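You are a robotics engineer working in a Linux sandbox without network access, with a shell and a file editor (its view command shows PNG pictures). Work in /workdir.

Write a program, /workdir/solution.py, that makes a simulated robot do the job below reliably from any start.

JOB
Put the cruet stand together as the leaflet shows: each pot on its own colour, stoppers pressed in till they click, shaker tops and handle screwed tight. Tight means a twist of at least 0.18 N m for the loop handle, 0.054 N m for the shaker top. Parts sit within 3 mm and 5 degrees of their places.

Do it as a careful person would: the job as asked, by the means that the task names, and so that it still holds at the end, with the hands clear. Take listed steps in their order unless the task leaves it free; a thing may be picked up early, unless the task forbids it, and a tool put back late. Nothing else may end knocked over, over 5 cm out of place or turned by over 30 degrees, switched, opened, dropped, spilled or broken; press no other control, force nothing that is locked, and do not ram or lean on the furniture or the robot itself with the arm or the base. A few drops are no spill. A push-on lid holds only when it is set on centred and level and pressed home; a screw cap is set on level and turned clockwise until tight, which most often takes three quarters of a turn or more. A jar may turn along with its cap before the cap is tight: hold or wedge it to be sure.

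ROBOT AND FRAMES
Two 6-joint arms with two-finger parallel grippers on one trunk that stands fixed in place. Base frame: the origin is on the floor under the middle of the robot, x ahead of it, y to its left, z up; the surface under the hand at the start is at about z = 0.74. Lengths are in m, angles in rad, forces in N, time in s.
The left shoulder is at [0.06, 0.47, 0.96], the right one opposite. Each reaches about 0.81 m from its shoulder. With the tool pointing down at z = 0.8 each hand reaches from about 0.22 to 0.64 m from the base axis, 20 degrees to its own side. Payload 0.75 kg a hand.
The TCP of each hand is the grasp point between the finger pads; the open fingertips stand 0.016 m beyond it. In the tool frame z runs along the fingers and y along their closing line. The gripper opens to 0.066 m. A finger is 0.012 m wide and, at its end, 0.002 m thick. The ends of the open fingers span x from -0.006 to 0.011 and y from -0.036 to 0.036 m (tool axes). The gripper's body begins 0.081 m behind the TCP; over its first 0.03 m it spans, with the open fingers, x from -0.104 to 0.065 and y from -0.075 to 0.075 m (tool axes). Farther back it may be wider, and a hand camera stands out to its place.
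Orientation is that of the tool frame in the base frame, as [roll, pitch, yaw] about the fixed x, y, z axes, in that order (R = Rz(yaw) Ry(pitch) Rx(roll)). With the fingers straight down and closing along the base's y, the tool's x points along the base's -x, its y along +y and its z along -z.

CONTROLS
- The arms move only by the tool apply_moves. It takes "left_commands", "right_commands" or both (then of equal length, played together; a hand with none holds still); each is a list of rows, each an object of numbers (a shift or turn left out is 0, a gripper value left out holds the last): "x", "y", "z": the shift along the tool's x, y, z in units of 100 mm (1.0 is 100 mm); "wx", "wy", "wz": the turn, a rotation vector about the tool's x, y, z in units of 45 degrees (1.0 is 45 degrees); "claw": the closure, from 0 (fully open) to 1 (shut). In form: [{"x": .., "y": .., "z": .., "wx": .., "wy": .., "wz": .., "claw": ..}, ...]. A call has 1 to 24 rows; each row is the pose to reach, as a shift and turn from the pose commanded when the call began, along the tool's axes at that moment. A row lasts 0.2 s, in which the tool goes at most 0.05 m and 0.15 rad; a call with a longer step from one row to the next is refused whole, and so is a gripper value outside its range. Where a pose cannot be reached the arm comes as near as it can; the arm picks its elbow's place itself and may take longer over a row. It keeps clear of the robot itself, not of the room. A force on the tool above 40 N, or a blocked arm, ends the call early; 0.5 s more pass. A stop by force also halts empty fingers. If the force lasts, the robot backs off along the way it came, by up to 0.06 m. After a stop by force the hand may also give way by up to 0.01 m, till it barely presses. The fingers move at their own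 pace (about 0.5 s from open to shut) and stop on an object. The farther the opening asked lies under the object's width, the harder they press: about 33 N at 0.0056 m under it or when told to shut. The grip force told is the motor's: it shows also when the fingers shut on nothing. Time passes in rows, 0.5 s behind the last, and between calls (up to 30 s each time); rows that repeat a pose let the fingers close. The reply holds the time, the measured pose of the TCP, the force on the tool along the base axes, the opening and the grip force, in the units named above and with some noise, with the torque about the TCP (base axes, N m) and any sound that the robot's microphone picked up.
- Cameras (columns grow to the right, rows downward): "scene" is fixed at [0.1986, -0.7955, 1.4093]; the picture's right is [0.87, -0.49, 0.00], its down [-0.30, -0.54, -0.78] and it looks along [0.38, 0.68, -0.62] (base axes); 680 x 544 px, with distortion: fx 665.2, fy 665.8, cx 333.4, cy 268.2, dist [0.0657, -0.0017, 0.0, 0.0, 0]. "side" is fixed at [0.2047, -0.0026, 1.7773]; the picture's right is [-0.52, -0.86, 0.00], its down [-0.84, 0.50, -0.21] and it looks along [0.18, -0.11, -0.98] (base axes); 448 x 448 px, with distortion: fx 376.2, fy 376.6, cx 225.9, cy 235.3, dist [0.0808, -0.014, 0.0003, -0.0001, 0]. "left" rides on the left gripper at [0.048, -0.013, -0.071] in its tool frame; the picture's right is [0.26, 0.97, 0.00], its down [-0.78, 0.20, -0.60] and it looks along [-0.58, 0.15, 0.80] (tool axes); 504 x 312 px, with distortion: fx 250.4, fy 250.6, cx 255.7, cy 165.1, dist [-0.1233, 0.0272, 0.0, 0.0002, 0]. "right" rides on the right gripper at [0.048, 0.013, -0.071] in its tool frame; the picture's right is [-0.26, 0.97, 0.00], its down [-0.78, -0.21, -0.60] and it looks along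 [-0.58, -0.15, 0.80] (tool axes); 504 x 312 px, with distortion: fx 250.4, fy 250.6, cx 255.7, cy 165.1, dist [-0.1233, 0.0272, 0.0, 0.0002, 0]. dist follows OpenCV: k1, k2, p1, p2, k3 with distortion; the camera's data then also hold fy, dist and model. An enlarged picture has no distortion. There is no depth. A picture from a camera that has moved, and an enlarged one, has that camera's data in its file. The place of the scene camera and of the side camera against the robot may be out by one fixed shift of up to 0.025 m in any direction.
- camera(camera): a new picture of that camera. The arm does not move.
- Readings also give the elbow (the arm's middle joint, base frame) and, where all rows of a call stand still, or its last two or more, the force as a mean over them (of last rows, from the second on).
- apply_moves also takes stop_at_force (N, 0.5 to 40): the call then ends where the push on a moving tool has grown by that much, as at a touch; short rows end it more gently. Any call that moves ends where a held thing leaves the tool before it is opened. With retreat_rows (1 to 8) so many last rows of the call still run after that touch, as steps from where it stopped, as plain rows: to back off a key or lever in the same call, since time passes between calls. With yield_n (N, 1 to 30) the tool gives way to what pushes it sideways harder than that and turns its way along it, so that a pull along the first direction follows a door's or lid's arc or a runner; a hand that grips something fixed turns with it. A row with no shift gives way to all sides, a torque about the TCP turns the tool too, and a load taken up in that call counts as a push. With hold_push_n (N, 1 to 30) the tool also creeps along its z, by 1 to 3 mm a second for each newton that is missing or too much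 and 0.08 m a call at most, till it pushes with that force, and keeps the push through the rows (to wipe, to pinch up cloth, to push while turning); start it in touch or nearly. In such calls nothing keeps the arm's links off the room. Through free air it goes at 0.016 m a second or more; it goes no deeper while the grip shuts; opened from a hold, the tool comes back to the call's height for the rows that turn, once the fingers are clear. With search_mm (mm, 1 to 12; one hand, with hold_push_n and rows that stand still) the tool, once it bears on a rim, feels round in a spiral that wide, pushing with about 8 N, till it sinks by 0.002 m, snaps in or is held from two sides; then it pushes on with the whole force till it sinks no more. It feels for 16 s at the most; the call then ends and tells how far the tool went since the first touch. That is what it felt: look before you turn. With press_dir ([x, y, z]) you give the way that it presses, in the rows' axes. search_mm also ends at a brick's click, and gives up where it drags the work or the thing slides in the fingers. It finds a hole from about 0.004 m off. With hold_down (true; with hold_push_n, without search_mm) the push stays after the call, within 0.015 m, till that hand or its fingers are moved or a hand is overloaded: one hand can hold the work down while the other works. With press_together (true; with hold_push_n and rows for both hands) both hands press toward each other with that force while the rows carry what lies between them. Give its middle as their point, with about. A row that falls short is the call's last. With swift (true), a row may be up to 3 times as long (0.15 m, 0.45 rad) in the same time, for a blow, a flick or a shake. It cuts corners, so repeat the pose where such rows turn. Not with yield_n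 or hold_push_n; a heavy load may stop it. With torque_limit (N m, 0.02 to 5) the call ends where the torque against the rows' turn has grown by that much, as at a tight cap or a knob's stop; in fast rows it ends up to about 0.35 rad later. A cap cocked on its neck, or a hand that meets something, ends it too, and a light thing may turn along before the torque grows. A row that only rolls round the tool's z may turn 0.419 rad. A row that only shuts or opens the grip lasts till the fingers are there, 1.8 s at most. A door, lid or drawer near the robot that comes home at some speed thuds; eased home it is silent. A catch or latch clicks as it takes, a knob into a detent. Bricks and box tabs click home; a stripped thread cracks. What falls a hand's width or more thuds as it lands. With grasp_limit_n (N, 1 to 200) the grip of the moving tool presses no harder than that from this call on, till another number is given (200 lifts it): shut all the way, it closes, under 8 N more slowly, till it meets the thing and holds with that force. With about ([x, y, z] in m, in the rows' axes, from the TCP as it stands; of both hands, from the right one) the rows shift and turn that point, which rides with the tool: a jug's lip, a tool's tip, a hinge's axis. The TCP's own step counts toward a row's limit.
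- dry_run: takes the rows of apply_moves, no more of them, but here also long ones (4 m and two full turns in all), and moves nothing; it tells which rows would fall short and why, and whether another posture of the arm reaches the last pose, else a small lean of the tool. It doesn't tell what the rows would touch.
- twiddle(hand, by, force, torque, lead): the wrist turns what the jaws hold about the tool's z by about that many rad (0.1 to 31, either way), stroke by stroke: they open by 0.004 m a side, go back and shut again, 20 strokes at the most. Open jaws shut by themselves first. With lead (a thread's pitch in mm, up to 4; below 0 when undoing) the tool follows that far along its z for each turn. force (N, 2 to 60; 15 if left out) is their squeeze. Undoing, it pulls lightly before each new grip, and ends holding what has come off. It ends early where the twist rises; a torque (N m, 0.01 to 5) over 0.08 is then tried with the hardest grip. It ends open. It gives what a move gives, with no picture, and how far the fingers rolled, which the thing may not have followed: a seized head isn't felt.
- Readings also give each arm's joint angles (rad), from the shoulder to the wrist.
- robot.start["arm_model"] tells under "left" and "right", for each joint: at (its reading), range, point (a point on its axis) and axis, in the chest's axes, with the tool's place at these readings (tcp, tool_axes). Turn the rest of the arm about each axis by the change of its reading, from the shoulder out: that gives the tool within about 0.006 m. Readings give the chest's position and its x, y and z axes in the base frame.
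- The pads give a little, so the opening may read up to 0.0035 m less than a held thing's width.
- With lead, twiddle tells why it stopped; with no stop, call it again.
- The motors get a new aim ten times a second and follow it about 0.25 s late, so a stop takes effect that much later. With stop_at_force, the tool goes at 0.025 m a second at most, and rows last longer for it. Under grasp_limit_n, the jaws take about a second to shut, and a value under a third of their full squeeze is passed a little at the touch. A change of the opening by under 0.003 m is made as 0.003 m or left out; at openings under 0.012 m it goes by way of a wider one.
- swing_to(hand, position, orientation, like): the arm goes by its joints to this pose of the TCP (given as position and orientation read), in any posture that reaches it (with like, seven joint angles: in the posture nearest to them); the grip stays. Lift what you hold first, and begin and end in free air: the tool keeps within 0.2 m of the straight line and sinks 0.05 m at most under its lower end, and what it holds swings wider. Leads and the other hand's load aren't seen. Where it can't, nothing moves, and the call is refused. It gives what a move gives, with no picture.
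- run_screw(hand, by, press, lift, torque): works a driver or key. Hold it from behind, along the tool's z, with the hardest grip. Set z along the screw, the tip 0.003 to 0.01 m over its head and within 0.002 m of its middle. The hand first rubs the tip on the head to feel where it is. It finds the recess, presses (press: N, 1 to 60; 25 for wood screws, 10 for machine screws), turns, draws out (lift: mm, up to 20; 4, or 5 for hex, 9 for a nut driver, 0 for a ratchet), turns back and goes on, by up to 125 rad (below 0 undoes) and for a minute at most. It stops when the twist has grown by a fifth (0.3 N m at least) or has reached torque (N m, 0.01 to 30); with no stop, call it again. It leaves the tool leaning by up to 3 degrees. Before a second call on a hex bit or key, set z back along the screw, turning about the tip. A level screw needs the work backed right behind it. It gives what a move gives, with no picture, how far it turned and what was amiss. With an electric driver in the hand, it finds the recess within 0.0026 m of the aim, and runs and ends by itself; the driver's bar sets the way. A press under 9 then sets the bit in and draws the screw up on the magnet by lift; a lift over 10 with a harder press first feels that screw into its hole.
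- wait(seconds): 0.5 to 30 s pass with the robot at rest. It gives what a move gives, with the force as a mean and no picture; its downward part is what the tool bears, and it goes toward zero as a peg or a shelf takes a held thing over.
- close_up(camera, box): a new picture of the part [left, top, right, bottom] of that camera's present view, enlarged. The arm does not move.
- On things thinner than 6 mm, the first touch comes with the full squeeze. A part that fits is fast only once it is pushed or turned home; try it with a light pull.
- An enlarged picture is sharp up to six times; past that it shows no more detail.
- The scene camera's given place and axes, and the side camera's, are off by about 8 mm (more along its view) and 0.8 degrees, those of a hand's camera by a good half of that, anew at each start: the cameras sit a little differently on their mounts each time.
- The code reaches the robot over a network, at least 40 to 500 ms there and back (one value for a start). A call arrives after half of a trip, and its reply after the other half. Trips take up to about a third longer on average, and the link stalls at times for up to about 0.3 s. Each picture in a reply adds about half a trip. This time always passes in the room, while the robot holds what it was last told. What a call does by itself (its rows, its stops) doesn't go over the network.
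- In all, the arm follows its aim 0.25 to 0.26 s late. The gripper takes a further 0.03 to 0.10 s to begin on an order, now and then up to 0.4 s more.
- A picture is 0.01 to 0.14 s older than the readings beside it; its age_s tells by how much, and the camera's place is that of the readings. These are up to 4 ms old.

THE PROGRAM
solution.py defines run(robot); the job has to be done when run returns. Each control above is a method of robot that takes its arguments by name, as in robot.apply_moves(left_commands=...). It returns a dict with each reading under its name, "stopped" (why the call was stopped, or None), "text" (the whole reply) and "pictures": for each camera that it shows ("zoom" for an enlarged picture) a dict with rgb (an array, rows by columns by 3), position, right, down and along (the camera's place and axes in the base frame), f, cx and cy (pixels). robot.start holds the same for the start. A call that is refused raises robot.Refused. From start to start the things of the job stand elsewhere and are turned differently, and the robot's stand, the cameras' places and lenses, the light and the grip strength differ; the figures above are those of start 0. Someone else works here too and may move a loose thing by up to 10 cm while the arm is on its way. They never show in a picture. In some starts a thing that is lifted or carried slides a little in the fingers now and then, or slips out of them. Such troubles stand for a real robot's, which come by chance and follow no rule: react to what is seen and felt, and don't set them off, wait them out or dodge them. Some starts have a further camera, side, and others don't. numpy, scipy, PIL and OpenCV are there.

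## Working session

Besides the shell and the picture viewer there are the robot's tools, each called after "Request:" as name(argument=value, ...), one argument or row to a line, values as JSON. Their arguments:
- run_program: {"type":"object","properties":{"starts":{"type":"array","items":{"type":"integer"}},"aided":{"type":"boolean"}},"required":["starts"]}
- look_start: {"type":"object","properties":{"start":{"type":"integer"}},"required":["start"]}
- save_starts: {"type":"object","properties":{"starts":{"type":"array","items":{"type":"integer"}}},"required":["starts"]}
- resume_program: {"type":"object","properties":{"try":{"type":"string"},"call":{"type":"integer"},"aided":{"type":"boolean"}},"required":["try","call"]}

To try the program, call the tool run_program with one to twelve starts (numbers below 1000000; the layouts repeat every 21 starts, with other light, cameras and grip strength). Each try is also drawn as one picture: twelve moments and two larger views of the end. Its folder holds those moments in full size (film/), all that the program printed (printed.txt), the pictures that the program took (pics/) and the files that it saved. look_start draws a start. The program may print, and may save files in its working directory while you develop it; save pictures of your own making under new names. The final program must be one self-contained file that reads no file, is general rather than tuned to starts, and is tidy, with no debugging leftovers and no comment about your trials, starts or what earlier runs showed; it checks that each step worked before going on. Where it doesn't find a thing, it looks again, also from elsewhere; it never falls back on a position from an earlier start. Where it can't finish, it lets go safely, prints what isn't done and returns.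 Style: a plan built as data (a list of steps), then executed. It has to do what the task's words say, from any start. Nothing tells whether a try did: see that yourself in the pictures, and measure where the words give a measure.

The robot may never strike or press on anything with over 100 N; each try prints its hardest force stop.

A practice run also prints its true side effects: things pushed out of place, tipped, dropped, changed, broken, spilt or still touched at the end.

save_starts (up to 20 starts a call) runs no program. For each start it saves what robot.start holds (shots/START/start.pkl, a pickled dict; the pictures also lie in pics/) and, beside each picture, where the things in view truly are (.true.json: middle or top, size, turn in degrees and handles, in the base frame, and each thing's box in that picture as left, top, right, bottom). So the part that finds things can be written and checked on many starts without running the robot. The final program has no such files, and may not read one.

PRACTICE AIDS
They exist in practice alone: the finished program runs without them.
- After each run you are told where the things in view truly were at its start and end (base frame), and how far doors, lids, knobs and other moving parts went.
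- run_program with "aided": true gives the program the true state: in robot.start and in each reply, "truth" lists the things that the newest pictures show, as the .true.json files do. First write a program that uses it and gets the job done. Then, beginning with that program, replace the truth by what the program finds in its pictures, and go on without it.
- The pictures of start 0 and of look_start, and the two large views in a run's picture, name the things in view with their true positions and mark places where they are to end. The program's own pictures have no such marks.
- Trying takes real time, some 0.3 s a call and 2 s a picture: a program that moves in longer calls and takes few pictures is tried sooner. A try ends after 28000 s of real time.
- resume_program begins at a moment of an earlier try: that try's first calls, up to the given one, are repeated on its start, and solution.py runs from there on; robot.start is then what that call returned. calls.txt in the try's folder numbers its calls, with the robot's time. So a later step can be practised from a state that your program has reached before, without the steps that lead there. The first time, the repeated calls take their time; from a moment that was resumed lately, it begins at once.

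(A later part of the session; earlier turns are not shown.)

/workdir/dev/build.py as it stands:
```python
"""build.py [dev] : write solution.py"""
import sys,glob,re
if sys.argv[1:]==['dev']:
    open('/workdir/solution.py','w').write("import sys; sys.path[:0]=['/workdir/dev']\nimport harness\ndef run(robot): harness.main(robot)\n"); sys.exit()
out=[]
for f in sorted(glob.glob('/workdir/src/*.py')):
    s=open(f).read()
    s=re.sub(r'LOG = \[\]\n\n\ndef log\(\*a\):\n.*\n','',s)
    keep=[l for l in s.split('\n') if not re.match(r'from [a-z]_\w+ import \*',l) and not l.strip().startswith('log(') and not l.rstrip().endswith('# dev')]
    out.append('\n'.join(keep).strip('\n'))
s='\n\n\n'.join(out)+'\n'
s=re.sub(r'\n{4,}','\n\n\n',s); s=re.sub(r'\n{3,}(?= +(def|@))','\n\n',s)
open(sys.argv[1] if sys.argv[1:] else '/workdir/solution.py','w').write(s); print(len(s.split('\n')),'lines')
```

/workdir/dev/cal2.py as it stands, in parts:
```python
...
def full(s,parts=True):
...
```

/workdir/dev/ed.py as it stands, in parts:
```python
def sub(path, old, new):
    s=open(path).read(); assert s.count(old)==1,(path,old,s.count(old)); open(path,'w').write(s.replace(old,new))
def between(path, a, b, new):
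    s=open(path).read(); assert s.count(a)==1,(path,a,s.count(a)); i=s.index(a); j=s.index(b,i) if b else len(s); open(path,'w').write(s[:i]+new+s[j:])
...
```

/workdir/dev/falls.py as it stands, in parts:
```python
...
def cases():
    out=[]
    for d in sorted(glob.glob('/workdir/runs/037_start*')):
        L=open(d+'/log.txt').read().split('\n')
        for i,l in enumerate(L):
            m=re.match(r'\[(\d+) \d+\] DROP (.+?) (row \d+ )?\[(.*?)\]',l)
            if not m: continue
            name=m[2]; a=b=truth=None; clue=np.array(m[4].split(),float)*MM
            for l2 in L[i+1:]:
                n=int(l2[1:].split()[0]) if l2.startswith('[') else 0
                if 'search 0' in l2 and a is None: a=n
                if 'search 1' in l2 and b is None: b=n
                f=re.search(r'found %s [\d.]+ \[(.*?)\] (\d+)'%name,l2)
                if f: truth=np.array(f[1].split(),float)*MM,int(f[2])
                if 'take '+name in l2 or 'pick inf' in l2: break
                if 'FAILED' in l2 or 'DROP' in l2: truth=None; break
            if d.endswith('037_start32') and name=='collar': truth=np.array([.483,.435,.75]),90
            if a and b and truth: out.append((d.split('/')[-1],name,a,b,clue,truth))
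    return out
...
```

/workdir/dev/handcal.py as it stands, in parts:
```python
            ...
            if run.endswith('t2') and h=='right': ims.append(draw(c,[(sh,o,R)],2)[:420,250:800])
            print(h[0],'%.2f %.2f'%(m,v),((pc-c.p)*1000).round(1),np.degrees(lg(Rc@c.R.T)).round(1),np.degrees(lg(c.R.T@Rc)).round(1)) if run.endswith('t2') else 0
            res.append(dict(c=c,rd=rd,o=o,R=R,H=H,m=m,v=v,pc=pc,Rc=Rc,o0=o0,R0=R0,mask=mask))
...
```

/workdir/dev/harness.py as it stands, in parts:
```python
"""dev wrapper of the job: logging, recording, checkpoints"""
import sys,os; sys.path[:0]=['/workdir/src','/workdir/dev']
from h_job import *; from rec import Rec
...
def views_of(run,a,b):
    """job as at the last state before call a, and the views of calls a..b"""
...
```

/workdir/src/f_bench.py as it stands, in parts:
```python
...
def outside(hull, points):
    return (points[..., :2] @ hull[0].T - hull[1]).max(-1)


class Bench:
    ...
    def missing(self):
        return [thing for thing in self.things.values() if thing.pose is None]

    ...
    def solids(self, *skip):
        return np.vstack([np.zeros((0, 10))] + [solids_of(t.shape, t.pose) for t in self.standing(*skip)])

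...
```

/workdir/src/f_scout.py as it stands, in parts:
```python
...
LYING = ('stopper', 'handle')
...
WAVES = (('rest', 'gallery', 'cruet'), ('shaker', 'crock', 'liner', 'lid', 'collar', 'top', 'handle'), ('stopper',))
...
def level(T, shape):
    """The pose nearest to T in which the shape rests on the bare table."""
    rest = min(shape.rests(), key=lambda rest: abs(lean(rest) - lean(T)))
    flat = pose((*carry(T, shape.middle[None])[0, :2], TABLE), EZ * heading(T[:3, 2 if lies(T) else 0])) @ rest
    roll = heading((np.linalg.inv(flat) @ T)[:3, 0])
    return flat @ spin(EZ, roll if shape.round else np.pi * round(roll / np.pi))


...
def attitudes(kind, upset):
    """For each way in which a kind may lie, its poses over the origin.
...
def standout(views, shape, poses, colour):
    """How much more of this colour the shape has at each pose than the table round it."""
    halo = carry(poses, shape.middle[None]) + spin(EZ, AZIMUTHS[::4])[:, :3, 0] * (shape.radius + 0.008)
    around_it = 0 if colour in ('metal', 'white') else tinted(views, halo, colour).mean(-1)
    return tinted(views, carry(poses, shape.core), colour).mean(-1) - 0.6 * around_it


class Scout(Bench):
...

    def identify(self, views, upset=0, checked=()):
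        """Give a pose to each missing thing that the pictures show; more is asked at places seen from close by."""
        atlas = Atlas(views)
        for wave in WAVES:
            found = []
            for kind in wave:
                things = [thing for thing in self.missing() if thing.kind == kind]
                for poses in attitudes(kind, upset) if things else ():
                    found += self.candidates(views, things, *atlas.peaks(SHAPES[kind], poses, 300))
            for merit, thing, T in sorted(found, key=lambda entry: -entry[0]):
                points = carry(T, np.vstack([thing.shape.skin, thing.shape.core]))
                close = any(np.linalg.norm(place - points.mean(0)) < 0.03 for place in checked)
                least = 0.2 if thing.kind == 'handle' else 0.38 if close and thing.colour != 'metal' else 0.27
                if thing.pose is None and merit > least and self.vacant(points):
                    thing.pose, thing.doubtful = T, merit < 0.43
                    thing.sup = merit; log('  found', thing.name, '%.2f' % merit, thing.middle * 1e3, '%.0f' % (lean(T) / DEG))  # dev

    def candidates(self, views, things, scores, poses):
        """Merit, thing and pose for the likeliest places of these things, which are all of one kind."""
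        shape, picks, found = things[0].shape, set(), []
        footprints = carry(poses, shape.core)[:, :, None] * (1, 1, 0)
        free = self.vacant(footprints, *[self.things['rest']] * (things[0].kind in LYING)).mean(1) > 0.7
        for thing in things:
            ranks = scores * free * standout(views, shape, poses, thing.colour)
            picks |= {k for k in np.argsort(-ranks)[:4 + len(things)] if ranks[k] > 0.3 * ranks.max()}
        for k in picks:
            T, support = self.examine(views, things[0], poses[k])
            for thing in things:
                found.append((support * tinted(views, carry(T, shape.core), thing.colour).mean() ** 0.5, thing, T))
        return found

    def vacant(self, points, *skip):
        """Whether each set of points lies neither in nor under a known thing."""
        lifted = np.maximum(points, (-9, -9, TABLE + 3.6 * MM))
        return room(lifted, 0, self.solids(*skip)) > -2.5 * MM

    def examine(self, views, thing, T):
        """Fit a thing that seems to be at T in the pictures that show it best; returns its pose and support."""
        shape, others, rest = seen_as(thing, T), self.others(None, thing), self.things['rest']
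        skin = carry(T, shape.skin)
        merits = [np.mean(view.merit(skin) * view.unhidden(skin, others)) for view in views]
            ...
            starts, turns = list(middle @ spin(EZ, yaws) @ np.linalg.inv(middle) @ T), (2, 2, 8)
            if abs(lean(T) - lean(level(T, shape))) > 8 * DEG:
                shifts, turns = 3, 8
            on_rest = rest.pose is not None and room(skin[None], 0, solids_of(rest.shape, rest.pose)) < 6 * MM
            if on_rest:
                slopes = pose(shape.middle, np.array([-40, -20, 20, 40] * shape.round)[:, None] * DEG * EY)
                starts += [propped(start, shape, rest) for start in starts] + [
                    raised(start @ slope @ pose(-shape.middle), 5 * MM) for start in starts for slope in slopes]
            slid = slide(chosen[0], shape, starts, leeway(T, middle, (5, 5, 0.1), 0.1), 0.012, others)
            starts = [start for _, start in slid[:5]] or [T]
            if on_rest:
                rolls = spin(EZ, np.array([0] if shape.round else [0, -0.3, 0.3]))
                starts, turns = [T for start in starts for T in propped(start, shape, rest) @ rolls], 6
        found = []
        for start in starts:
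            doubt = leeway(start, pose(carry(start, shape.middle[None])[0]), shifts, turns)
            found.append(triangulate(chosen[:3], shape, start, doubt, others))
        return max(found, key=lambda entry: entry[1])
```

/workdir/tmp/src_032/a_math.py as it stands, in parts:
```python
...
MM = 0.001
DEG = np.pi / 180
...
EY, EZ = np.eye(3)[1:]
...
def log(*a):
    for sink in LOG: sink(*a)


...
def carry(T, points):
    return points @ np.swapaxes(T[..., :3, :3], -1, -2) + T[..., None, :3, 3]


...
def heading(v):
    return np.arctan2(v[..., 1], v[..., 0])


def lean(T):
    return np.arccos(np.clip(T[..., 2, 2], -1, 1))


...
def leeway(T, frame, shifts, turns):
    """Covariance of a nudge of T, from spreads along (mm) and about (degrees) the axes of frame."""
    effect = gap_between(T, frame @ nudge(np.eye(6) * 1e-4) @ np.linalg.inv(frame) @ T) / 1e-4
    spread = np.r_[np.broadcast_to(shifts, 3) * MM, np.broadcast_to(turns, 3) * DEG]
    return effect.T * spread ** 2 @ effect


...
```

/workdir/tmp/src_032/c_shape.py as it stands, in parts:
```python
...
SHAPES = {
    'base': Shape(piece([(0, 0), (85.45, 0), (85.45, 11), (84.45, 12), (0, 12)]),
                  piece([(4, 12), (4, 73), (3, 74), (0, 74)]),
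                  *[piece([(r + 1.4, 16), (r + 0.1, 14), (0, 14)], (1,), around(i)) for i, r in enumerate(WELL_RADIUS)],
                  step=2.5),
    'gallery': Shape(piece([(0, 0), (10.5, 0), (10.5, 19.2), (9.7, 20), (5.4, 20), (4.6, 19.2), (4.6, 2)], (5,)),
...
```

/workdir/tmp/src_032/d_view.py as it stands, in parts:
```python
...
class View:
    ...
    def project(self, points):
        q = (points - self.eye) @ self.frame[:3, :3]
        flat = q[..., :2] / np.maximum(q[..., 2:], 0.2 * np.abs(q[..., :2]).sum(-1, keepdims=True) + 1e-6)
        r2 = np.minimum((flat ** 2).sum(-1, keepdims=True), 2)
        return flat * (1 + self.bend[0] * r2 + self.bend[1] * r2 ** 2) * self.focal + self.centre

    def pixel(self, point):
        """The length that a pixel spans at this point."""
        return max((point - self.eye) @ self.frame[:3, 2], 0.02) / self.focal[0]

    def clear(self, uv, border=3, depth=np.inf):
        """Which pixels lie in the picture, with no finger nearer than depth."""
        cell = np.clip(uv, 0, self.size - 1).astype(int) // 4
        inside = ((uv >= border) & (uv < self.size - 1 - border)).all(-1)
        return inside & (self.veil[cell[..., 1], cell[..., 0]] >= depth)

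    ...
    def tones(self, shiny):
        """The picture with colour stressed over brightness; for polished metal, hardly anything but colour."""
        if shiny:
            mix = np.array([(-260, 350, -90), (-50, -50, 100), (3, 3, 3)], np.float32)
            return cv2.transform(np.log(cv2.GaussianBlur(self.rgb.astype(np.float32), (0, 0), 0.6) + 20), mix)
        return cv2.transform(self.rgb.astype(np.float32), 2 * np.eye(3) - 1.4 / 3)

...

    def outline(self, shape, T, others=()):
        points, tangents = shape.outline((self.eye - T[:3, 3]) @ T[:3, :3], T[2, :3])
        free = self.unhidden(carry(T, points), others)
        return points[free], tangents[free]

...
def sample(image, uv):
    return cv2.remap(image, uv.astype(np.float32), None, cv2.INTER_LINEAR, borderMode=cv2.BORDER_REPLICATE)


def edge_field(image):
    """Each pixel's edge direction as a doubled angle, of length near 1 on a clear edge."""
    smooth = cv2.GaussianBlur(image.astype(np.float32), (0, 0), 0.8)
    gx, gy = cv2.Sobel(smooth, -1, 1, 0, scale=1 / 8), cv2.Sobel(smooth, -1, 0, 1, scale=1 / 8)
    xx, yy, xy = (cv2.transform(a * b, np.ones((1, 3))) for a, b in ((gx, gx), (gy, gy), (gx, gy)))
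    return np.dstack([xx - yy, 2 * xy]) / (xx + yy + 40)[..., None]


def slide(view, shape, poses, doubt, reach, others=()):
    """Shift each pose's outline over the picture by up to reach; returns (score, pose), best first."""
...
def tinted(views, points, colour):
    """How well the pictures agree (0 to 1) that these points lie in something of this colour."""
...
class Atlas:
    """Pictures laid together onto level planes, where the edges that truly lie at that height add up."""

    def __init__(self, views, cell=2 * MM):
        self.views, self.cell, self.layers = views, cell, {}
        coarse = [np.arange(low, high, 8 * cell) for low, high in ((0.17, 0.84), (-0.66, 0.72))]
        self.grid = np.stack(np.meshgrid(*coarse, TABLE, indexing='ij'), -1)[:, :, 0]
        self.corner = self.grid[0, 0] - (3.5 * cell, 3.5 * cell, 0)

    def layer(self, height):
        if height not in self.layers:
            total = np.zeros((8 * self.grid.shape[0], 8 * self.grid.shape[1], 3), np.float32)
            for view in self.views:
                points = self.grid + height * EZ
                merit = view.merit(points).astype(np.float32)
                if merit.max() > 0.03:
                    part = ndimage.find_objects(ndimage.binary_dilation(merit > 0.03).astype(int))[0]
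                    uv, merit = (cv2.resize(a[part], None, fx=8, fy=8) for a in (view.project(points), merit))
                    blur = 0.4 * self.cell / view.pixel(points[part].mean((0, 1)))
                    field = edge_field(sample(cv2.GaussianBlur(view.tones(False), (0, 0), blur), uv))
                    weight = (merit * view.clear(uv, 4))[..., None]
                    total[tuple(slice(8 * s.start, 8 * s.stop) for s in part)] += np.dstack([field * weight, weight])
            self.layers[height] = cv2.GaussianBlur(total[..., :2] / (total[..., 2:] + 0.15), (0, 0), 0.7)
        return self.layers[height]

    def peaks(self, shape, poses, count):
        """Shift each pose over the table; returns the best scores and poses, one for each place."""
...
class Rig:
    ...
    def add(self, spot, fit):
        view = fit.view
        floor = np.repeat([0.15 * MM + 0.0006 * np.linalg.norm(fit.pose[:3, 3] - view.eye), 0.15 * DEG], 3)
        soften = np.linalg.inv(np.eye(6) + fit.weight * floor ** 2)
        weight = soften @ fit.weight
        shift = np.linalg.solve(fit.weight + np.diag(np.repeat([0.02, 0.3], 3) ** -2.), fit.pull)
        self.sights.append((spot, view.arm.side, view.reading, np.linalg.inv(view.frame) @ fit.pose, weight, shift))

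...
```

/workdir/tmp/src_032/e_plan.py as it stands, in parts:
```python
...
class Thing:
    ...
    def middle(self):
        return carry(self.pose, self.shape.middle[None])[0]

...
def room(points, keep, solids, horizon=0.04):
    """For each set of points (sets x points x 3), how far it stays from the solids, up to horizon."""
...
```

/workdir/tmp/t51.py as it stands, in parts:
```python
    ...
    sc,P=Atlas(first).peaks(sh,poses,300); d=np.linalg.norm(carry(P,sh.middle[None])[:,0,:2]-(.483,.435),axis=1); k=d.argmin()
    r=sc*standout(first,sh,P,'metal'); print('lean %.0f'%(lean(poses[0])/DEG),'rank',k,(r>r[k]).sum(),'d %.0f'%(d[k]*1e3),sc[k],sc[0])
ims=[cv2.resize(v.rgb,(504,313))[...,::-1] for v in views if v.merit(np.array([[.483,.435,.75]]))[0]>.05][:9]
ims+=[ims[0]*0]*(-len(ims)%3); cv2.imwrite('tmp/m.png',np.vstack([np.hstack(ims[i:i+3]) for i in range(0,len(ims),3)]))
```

```bash
cd /workdir; cat dev/ed.py; cat > tmp/t53.py <<'EOF'
import sys; sys.path[:0]=['/workdir/dev']
from harness import *
j,views=views_of('037_start32',174,325)
c=j.things['collar']; c.pose=None; sh=c.shape
others=j.others(None,j.things['rest'])
def bare(view):
    free=np.ones(view.size[::-1],np.uint8)
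    for shape,T in others:
        cv2.fillConvexPoly(free,cv2.convexHull(view.project(carry(T,shape.skin)).astype(np.int32)),0)
    return cv2.erode(free,np.ones((5,5))).astype(np.float32)
class A2(Atlas):
    def layer(self, height):
        if height not in self.layers:
            total = np.zeros((8 * self.grid.shape[0], 8 * self.grid.shape[1], 3), np.float32)
            for view in self.views:
                points = self.grid + height * EZ
                merit = view.merit(points).astype(np.float32)
                if merit.max() > 0.03:
                    part = ndimage.find_objects(ndimage.binary_dilation(merit > 0.03).astype(int))[0]
                    uv, merit = (cv2.resize(a[part], None, fx=8, fy=8) for a in (view.project(points), merit))
                    blur = 0.4 * self.cell / view.pixel(points[part].mean((0, 1)))
                    field = edge_field(sample(cv2.GaussianBlur(view.tones(False), (0, 0), blur), uv))
                    weight = (merit * view.clear(uv, 4)*sample(bare(view),uv))[..., None]
                    total[tuple(slice(8 * s.start, 8 * s.stop) for s in part)] += np.dstack([field * weight, weight])
            self.layers[height] = cv2.GaussianBlur(total[..., :2] / (total[..., 2:] + 0.15), (0, 0), 0.7)
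        return self.layers[height]
for name,vs in (('first',[v for v in views if v.number<=185]),('259',[v for v in views if v.number<=259]),('289',[v for v in views if 268<=v.number<=289]),('296',[v for v in views if 268<=v.number<=296])):
  for A in (Atlas,A2):
    at=A(vs)
    for poses in attitudes('collar',1):
        sc,P=at.peaks(sh,poses,300); M=carry(P,sh.middle[None])[:,0,:2]; d=np.linalg.norm(M-(.483,.435),axis=1); k=d.argmin()
        r=sc*standout(vs,sh,P,'metal'); print(name,A.__name__,'lean %.0f'%(lean(poses[0])/DEG),'rank',k,(r>r[k]).sum(),'d %.0f'%(d[k]*1e3),'%.2f %.2f'%(sc[k],sc[0]),'better on table',((r>r[k])&(M[:,0]>.3)).sum())
vs=[v for v in views if v.number<=185]; L=A2(vs).layer(.012); L0=Atlas(vs).layer(.012)
cv2.imwrite('tmp/m.png',cv2.resize(np.hstack([np.linalg.norm(l,axis=2)[::-1,::-1][100:,:350] for l in (L0,L)])*255,None,fx=2,fy=2))
EOF
python3 tmp/t53.py
```

```text
def sub(path, old, new):
    s=open(path).read(); assert s.count(old)==1,(path,old,s.count(old)); open(path,'w').write(s.replace(old,new))
def between(path, a, b, new):
    s=open(path).read(); assert s.count(a)==1,(path,a,s.count(a)); i=s.index(a); j=s.index(b,i) if b else len(s); open(path,'w').write(s[:i]+new+s[j:])
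A,B,C,D,E,F,S,G,H=('/workdir/src/%s.py'%n for n in 'a_math b_arm c_shape d_view e_plan f_bench f_scout g_hands h_job'.split())
first Atlas lean 0 rank 26 10 d 6 0.14 0.36 better on table 9
first Atlas lean 90 rank 64 31 d 16 0.23 0.49 better on table 22
first A2 lean 0 rank 8 1 d 6 0.14 0.36 better on table 0
first A2 lean 90 rank 37 12 d 16 0.23 0.45 better on table 3
259 Atlas lean 0 rank 36 11 d 6 0.14 0.36 better on table 6
259 Atlas lean 90 rank 109 71 d 7 0.23 0.49 better on table 45
259 A2 lean 0 rank 19 6 d 6 0.13 0.36 better on table 0
259 A2 lean 90 rank 64 38 d 7 0.23 0.44 better on table 15
289 Atlas lean 0 rank 18 6 d 10 0.14 0.44 better on table 4
289 Atlas lean 90 rank 41 35 d 12 0.25 0.51 better on table 16
289 A2 lean 0 rank 8 1 d 10 0.16 0.44 better on table 0
289 A2 lean 90 rank 38 29 d 8 0.23 0.48 better on table 9
296 Atlas lean 0 rank 30 9 d 10 0.11 0.44 better on table 6
296 Atlas lean 90 rank 43 31 d 7 0.25 0.51 better on table 14
296 A2 lean 0 rank 64 39 d 2 0.08 0.44 better on table 9
296 A2 lean 90 rank 34 26 d 7 0.23 0.48 better on table 9[ WARN:0@11.203] global loadsave.cpp:1063 imwrite_ Unsupported depth image for selected encoder is fallbacked to CV_8U.
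```

View /workdir/tmp/m.png

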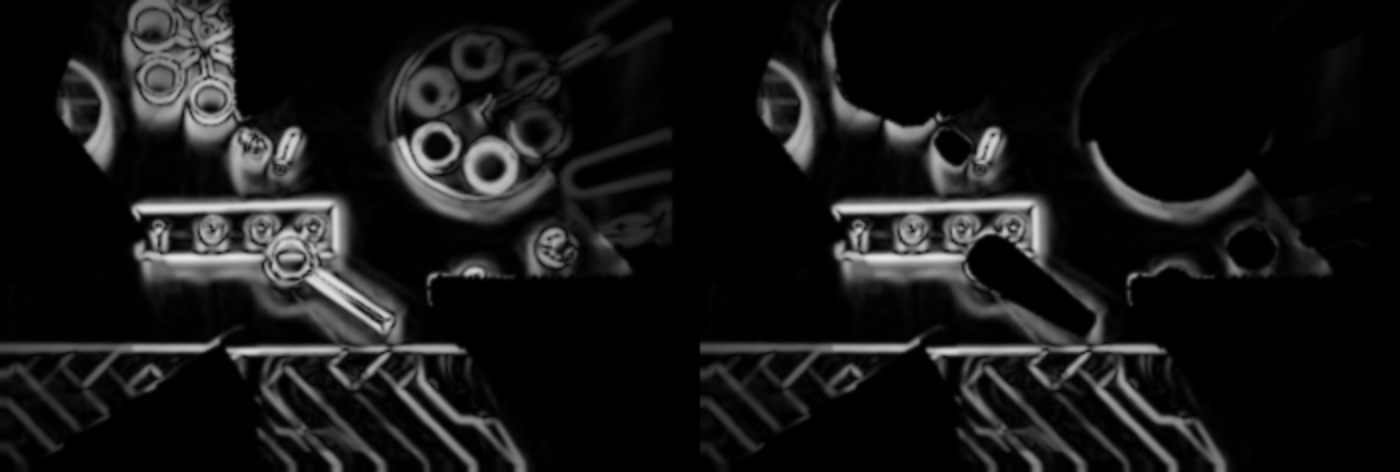

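```bash
cd /workdir; cp -r src tmp/src_037; cat > tmp/e43.py <<'EOF'
import sys; sys.path[:0]=['/workdir/dev']
from ed import *
sub(D,'''    def outline(self, shape, T, others=()):
        points, tangents = shape.outline((self.eye''','''    def uncovered(self, others):
        """A mask of the pixels that lie well clear of these things."""
        mask = np.ones(self.size[::-1], np.float32)
        for shape, T in others:
            cv2.fillConvexPoly(mask, cv2.convexHull(self.project(carry(T, shape.skin)).astype(np.int32)), 0)
        return cv2.erode(mask, np.ones((5, 5)))

    def outline(self, shape, T, others=()):
        points, tangents = shape.outline((self.eye''')
sub(D,'''where the edges that truly lie at that height add up."""

    def __init__(self, views, cell=2 * MM):
        self.views, self.cell, self.layers = views, cell, {}
''','''where the edges that truly lie at that height add up.

    The edges of known things are left out."""

    def __init__(self, views, cell=2 * MM, known=()):
        self.masks, self.cell, self.layers = {view: view.uncovered(known) for view in views}, cell, {}
''')
sub(D,"            for view in self.views:\n                points = self.grid","            for view, mask in self.masks.items():\n                points = self.grid")
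sub(D,"weight = (merit * view.clear(uv, 4))[..., None]","weight = (merit * view.clear(uv, 4) * sample(mask, uv))[..., None]")
between(S,"    def identify(self","    def vacant(",'''    def identify(self, views, upset=0, checked=()):
        """Give a pose to each missing thing that the pictures show; more is asked at places seen from close by."""
        atlas = Atlas(views, known=self.others(None, self.things['rest']) if upset else ())
        for wave in WAVES:
            found = []
            for kind in wave:
                things = [thing for thing in self.missing() if thing.kind == kind]
                for poses in attitudes(kind, upset) if things else ():
                    found += self.candidates(views, things, *atlas.peaks(SHAPES[kind], poses, 300), upset, checked)
            for merit, thing, T in sorted(found, key=lambda entry: -entry[0]):
                points = carry(T, np.vstack([thing.shape.skin, thing.shape.core]))
                close = any(np.linalg.norm(place - points.mean(0)) < 0.03 for place in checked)
                least = 0.2 if thing.kind == 'handle' else 0.38 if close and thing.colour != 'metal' else 0.27
                if thing.pose is None and merit > least and self.vacant(points) and self.borne(thing.shape, T):
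                    sure = 0.55 if upset and thing.colour == 'metal' and not close else 0.43
                    thing.pose, thing.doubtful = T, merit < sure
                    thing.sup = merit; log('  found', thing.name, '%.2f' % merit, thing.middle * 1e3, '%.0f' % (lean(T) / DEG))  # dev

    def candidates(self, views, things, scores, poses, upset, checked):
        """Merit, thing and pose for the likeliest places of these things, which are all of one kind."""
        shape, picks, found = things[0].shape, set(), []
        footprints = carry(poses, shape.core)[:, :, None] * (1, 1, 0)
        scores = scores * (self.vacant(footprints, *[self.things['rest']] * (things[0].kind in LYING)).mean(1) > 0.7)
        if upset:
            middles = carry(poses, shape.middle[None])
            scores = scores * np.exp(-outside(self.field, middles[:, 0]).clip(0.02, 0.1) / 0.08)
            picks.add(np.linalg.norm(middles - checked[-1], axis=2).argmin())
        for thing in things:
            ranks = scores * standout(views, shape, poses, thing.colour)
            picks |= {k for k in np.argsort(-ranks)[:4 + len(things) + 3 * (upset == 1)] if ranks[k] > 0.3 * ranks.max()}
        for k in picks:
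            T, support = self.examine(views, things[0], poses[k])
            for thing in things:
                found.append((support * tinted(views, carry(T, shape.core), thing.colour).mean() ** 0.5, thing, T))
        return found

    def borne(self, shape, T):
        """Whether the shape can stay at T, resting on the table alone or leaning on a known thing."""
        tipped = abs(lean(T) - lean(level(T, shape))) > 14 * DEG
        return not tipped or room(carry(T, shape.skin), 0, self.solids()) < 8 * MM

''')
EOF
python3 tmp/e43.py; (python3 dev/falls.py 0 1 > tmp/a.txt 2>&1 & python3 dev/falls.py 1 1 > tmp/b.txt 2>&1; wait); cat tmp/a.txt tmp/b.txt | sort > tmp/falls_1.txt; grep -c OK tmp/falls_0.txt tmp/falls_1.txt; grep -v " OK" tmp/falls_1.txt; grep "collar\|top \|handle" tmp/falls_1.txt
```

```text
tmp/falls_0.txt:39
tmp/falls_1.txt:39
037_start32 174 collar lean 90 seen 0.87 WRONG 0.27 [444. 458. 750.] 97 t 5
037_start35 759 first top lean 179 seen 0.00 none  t 1
037_start41 555 oil stopper lean 152 seen 0.00 none  t 4
037_start24 1350 handle lean 99 seen 3.08 OK 0.39 [377. 298. 756.] 99 t 8
037_start24 295 collar lean 1 seen 3.24 OK 0.52 [ 526. -177.  755.] 1 t 3
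037_start27 1125 handle lean 98 seen 2.92 OK 0.34 [442. 312. 756.] 97 t 7
037_start27 839 first top lean 0 seen 3.28 OK 0.49 [ 356. -156.  749.] 0 t 0
037_start32 174 collar lean 90 seen 0.87 WRONG 0.27 [444. 458. 750.] 97 t 5
037_start35 1051 handle lean 99 seen 2.88 OK 0.41 [348.  99. 753.] 98 t 8
037_start35 759 first top lean 179 seen 0.00 none  t 1
037_start38 219 collar lean 90 seen 3.95 OK 0.62 [678. 149. 750.] 90 t 4
037_start38 933 second top lean 180 seen 1.29 OK 0.61 [ 440. -228.  750.] 180 t 0
037_start41 1030 first top lean 158 seen 2.29 OK 0.41 [355. -12. 751.] 179 t 1
037_start41 1343 handle lean 91 seen 2.24 OK 0.48 [422. 189. 750.] 91 t 12
```

```bash
cd /workdir; cat > tmp/e44.py <<'EOF'
import sys; sys.path[:0]=['/workdir/dev']
from ed import *
sub(S,'''        atlas = Atlas(views, known=self.others(None, self.things['rest']) if upset else ())
''','''        beds = [self.things['rest'] for thing in self.missing() if thing.kind in LYING]
        atlas = Atlas(views, known=self.others(None, *beds) if upset else ())
''')
EOF
python3 tmp/e44.py; cat > tmp/t54.py <<'EOF'
import sys; sys.path[:0]=['/workdir/dev']
from harness import *
j,views=views_of('037_start32',174,325)
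c=j.things['collar']; c.strayed=True
far=np.full((1,3),np.inf)
for name,vs,up,ch in (('first',[v for v in views if v.number<=185],1,far),('first',[v for v in views if v.number<=185],2,far),('192',[v for v in views if v.number<=192],2,far),('259',[v for v in views if v.number<=259],2,far),('289',[v for v in views if 268<=v.number<=289],2,far),('296',[v for v in views if 268<=v.number<=296],2,np.array([[.485,.433,.753]]))):
    c.pose=None; t0=time.time(); j.identify(vs,up,ch)
    print(name,up,c.pose is not None and ('%.2f'%c.sup,c.middle*1e3,'%.0f'%(lean(c.pose)/DEG),c.doubtful),'t %.0f'%(time.time()-t0))
EOF
python3 tmp/t54.py
```

```text
first 1 False t 3
first 2 ('0.29', array([445.32, 459.54, 745.87]), '97', np.True_) t 20
192 2 ('0.29', array([445.32, 459.54, 745.87]), '97', np.True_) t 23
259 2 ('0.30', array([481.41, 434.91, 751.69]), '103', np.True_) t 24
289 2 ('0.41', array([484.49, 433.81, 752.19]), '106', np.True_) t 33
296 2 ('0.49', array([483.36, 435.12, 749.84]), '90', np.False_) t 26
```

```bash
cd /workdir; cat > tmp/t55.py <<'EOF'
import sys; sys.path[:0]=['/workdir/dev']
from harness import *
j,views=views_of('037_start32',174,185)
c=j.things['collar']; c.strayed=True; c.pose=None; sh=c.shape
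at=Atlas(views,known=j.others(None))
for poses in attitudes('collar',1):
    sc,P=at.peaks(sh,poses,300); M=carry(P,sh.middle[None])[:,0]
    free=j.vacant(carry(P,sh.core)[:,:,None]*(1,1,0)).mean(1)
    r=sc*(free>.7)*standout(views,sh,P,'metal')*np.exp(-outside(j.field,M).clip(.02,.1)/.08)
    print('lean',lean(poses[0])/DEG)
    near=np.flatnonzero(np.linalg.norm(M[:,:2]-(.483,.435),axis=1)<.03)
    for k in list(np.argsort(-r)[:9])+list(near):
        T,s=j.examine(views,c,P[k]); print('  ',k,(M[k]*1e3).round(),'sc %.2f r %.2f free %.2f'%(sc[k],r[k],free[k]),'->',(carry(T,sh.middle[None])[0]*1e3).round(),'%.2f'%s,'head %.0f'%(heading(P[k][:3,2])/DEG))
print(j.things['vinegar stopper'].middle)
EOF
python3 tmp/t55.py
```

```text
lean 0.0
   2 [483. 441. 755.] sc 0.14 r 0.09 free 1.00 -> [480. 441. 755.] 0.20 head 0
   1 [453. 453. 755.] sc 0.15 r 0.08 free 1.00 -> [453. 454. 755.] 0.19 head 0
   10 [499. 521. 755.] sc 0.11 r 0.07 free 1.00 -> [499. 521. 755.] 0.12 head 0
   0 [255. 315. 755.] sc 0.17 r 0.06 free 1.00 -> [254. 313. 755.] 0.26 head 0
   4 [463. 477. 755.] sc 0.13 r 0.06 free 1.00 -> [465. 478. 755.] 0.18 head 0
   5 [273. 377. 755.] sc 0.12 r 0.06 free 1.00 -> [271. 377. 755.] 0.24 head 0
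   19 [301. 317. 755.] sc 0.10 r 0.05 free 1.00 -> [300. 317. 755.] 0.09 head 0
   29 [303. 339. 755.] sc 0.09 r 0.05 free 1.00 -> [301. 338. 755.] 0.15 head 0
   6 [275. 417. 755.] sc 0.12 r 0.05 free 1.00 -> [276. 418. 755.] 0.15 head 0
   2 [483. 441. 755.] sc 0.14 r 0.09 free 1.00 -> [480. 441. 755.] 0.20 head 0
   37 [507. 425. 755.] sc 0.08 r 0.05 free 1.00 -> [507. 424. 755.] 0.03 head 0
   50 [475. 463. 755.] sc 0.07 r 0.02 free 0.80 -> [473. 463. 755.] 0.10 head 0
   92 [491. 457. 755.] sc 0.05 r 0.03 free 0.92 -> [489. 459. 755.] 0.13 head 0
   193 [503. 443. 755.] sc 0.03 r 0.02 free 1.00 -> [504. 444. 755.] 0.08 head 0
lean 90.00000000572958
   4 [299. 411. 750.] sc 0.27 r 0.16 free 1.00 -> [302. 408. 750.] 0.12 head 0
   18 [497. 443. 750.] sc 0.23 r 0.15 free 1.00 -> [490. 457. 750.] 0.31 head -120
   9 [299. 437. 750.] sc 0.26 r 0.14 free 1.00 -> [302. 427. 750.] 0.10 head 0
   14 [445. 469. 750.] sc 0.24 r 0.14 free 1.00 -> [444. 452. 751.] 0.28 head -171
   28 [483. 417. 750.] sc 0.22 r 0.13 free 1.00 -> [478. 421. 750.] 0.23 head 69
   5 [297. 473. 750.] sc 0.27 r 0.13 free 1.00 -> [300. 469. 750.] 0.09 head 0
   27 [301. 311. 750.] sc 0.22 r 0.13 free 1.00 -> [295. 317. 750.] 0.21 head 0
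   38 [475. 505. 750.] sc 0.20 r 0.12 free 1.00 -> [471. 495. 750.] 0.15 head -86
   35 [447. 415. 750.] sc 0.21 r 0.12 free 1.00 -> [445. 429. 750.] 0.29 head -171
   18 [497. 443. 750.] sc 0.23 r 0.15 free 1.00 -> [490. 457. 750.] 0.31 head -120
   19 [463. 447. 750.] sc 0.23 r 0.12 free 1.00 -> [463. 450. 750.] 0.22 head 51
   20 [489. 457. 750.] sc 0.23 r 0.08 free 0.88 -> [485. 473. 750.] 0.25 head -103
   28 [483. 417. 750.] sc 0.22 r 0.13 free 1.00 -> [478. 421. 750.] 0.23 head 69
[0.49 0.47 0.75]
```

```bash
cd /workdir; python3 - <<'EOF'
import sys; sys.path[:0]=['/workdir/dev']
from ed import *
sub(S,'''            slid = slide(chosen[0], shape, starts, leeway(T, middle, (5, 5, 0.1), 0.1), 0.012, others)
''','''            reach = 0.02 if thing.kind == 'collar' else 0.012
            slid = slide(chosen[0], shape, starts, leeway(T, middle, (5, 5, 0.1), 0.1), reach, others)
''')
EOF
python3 tmp/t55.py | sed -n '/lean 90/,$p'
```

```text
lean 90.00000000572958
   4 [299. 411. 750.] sc 0.27 r 0.16 free 1.00 -> [288. 395. 751.] 0.19 head 0
   18 [497. 443. 750.] sc 0.23 r 0.15 free 1.00 -> [483. 436. 750.] 0.45 head -120
   9 [299. 437. 750.] sc 0.26 r 0.14 free 1.00 -> [303. 418. 750.] 0.12 head 0
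   14 [445. 469. 750.] sc 0.24 r 0.14 free 1.00 -> [444. 451. 750.] 0.28 head -171
   28 [483. 417. 750.] sc 0.22 r 0.13 free 1.00 -> [478. 421. 750.] 0.23 head 69
   5 [297. 473. 750.] sc 0.27 r 0.13 free 1.00 -> [300. 454. 750.] 0.05 head 0
   27 [301. 311. 750.] sc 0.22 r 0.13 free 1.00 -> [302. 336. 750.] 0.25 head 0
   38 [475. 505. 750.] sc 0.20 r 0.12 free 1.00 -> [494. 491. 750.] 0.20 head -86
   35 [447. 415. 750.] sc 0.21 r 0.12 free 1.00 -> [445. 429. 750.] 0.29 head -171
   18 [497. 443. 750.] sc 0.23 r 0.15 free 1.00 -> [483. 436. 750.] 0.45 head -120
   19 [463. 447. 750.] sc 0.23 r 0.12 free 1.00 -> [480. 438. 750.] 0.32 head 51
   20 [489. 457. 750.] sc 0.23 r 0.08 free 0.88 -> [485. 473. 750.] 0.25 head -103
   28 [483. 417. 750.] sc 0.22 r 0.13 free 1.00 -> [478. 421. 750.] 0.23 head 69
[0.49 0.47 0.75]
```

```bash
cd /workdir; python3 tmp/t54.py; (python3 dev/falls.py 0 1 > tmp/a.txt 2>&1 & python3 dev/falls.py 1 1 > tmp/b.txt 2>&1; wait); cat tmp/a.txt tmp/b.txt | sort > tmp/falls_1.txt; grep -c OK tmp/falls_0.txt tmp/falls_1.txt; grep -v " OK" tmp/falls_1.txt
```

```text
first 1 ('0.39', array([482.56, 436.3 , 749.81]), '91', np.True_) t 4
first 2 ('0.39', array([482.56, 436.3 , 749.81]), '91', np.True_) t 22
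192 2 ('0.39', array([482.56, 436.3 , 749.81]), '91', np.True_) t 25
259 2 False t 27
289 2 ('0.40', array([483.34, 434.74, 749.62]), '92', np.True_) t 29
296 2 ('0.49', array([483.36, 435.12, 749.84]), '90', np.False_) t 28
tmp/falls_0.txt:39
tmp/falls_1.txt:40
037_start35 759 first top lean 179 seen 0.00 none  t 1
037_start41 555 oil stopper lean 152 seen 0.00 none  t 5
```

```bash
cd /workdir; (timeout 560 python3 dev/falls.py 0 2 > tmp/a.txt 2>&1 & timeout 560 python3 dev/falls.py 1 2 > tmp/b.txt 2>&1; wait); cat tmp/a.txt tmp/b.txt | sort > tmp/falls_2.txt; wc -l tmp/falls_2.txt; grep -c OK tmp/falls_2.txt; grep -v " OK" tmp/falls_2.txt; awk '{print $NF}' tmp/falls_2.txt | sort -n | tail -3
```

```text
27 tmp/falls_2.txt
26
037_start35 759 first top lean 179 seen 0.00 none  t 21
86
90
94
```

```bash
cd /workdir; cat dev/detall.sh dev/simall.sh; python3 - <<'EOF'
import sys; sys.path[:0]=['/workdir/dev']
from ed import *
sub(S,'''            picks |= {k for k in np.argsort(-ranks)[:4 + len(things) + 3 * (upset == 1)] if ranks[k] > 0.3 * ranks.max()}
''','''            picks |= {k for k in np.argsort(-ranks)[:len(things) + (4, 7, 4)[upset]] if ranks[k] > 0.3 * ranks.max()}
''')
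EOF
mkdir -p tmp/det_prev; cp tmp/det_*.txt tmp/det_prev/; timeout 575 bash dev/detall.sh | tail -40
```

```text
export OMP_NUM_THREADS=1; (python3 dev/det2.py 21 22 23 24 25 26 27 28 29 30 31 > tmp/o1.txt 2>&1 & python3 dev/det2.py 32 33 34 35 36 37 38 39 40 41 > tmp/o2.txt 2>&1; wait); cat tmp/o1.txt tmp/o2.txt | cut -c1-260
export OMP_NUM_THREADS=1; (python3 dev/sim.py 21 22 23 24 25 26 27 28 29 30 31 > tmp/o1.txt 2>&1 & python3 dev/sim.py 32 33 34 35 36 37 38 39 40 41 > tmp/o2.txt 2>&1; wait); cat tmp/o1.txt tmp/o2.txt | cut -c1-330
21 50s bias [ 0.7 -0.1  0. ] mad 1.2 ['sauce cruet 2mm 0d m0.38']
22 53s bias [0.7 1.5 0.2] mad 1.0 ['handle 2mm 0d m0.43']
23 50s bias [ 0.8 -0.4  0. ] mad 1.3 ['second top 1mm 0d m0.40']
24 50s bias [0.5 0.6 0.1] mad 1.2 []
25 52s bias [ 0.8  0.1 -0.1] mad 1.1 ['handle 2mm 1d m0.41']
26 44s bias [1.  0.6 0.1] mad 1.0 ['oil cruet 3mm 0d m0.37', 'vinegar cruet 2mm 0d m0.34', 'sauce cruet 2mm 0d m0.43', 'liner 2mm 0d m0.42', 'handle 2mm 0d m0.41']
27 50s bias [-0.   0.6  0.1] mad 0.9 ['oil stopper 1mm 0d m0.38', 'second top 1mm 0d m0.41', 'handle 2mm 3d m0.35']
28 47s bias [-0.6  0.   0. ] mad 1.4 ['collar 4mm 0d m0.55', 'lid 1023mm 0d m0.28', 'handle 1mm 1d m0.40']
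29 47s bias [-0.2  0.2  0.1] mad 1.0 ['second top 1mm 0d m0.40', 'handle 1mm 1d m0.35']
30 47s bias [ 1.5 -0.3 -0. ] mad 1.0 ['second top 0mm 0d m0.42', 'handle 2mm 1d m0.43']
31 49s bias [-0.5  0.1  0. ] mad 0.8 ['oil cruet 1mm 0d m0.40', 'handle 0mm 1d m0.43']
32 50s bias [ 0.2 -0.3  0.1] mad 0.9 ['collar 1mm 0d m0.41', 'vinegar stopper 1mm 1d m0.41', 'second top 0mm 0d m0.43', 'handle 0mm 1d m0.33']
33 45s bias [1.  0.5 0. ] mad 1.2 ['second top 2mm 0d m0.41']
34 49s bias [0.4 1.  0.2] mad 0.9 ['crock 1mm 0d m0.37']
35 48s bias [ 0.4  0.  -0. ] mad 1.2 ['second top 1mm 0d m0.35', 'handle 1mm 1d m0.41']
36 43s bias [ 0.2 -0.5  0.1] mad 1.2 ['crock 5mm 0d m0.74', 'handle 1mm 1d m0.36']
37 49s bias [ 0.7 -0.4  0. ] mad 0.9 ['second top 1mm 0d m0.37']
38 55s bias [ 0.3 -0.2  0. ] mad 1.1 ['handle 1mm 1d m0.42']
39 48s bias [-0.6 -1.1  0.1] mad 1.4 ['second top 2mm 0d m0.37', 'handle 2mm 1d m0.41']
40 50s bias [0.  0.1 0. ] mad 0.8 ['collar 0mm 0d m0.41', 'second top 0mm 0d m0.43', 'handle 0mm 0d m0.43']
41 54s bias [-0.3 -0.4  0. ] mad 1.3 ['collar 1mm 0d m0.35', 'second top 2mm 1d m0.42']
```

```bash
cd /workdir; python3 dev/build.py dev; cat solution.py
```

```text
import sys; sys.path[:0]=['/workdir/dev']
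import harness
def run(robot): harness.main(robot)
```

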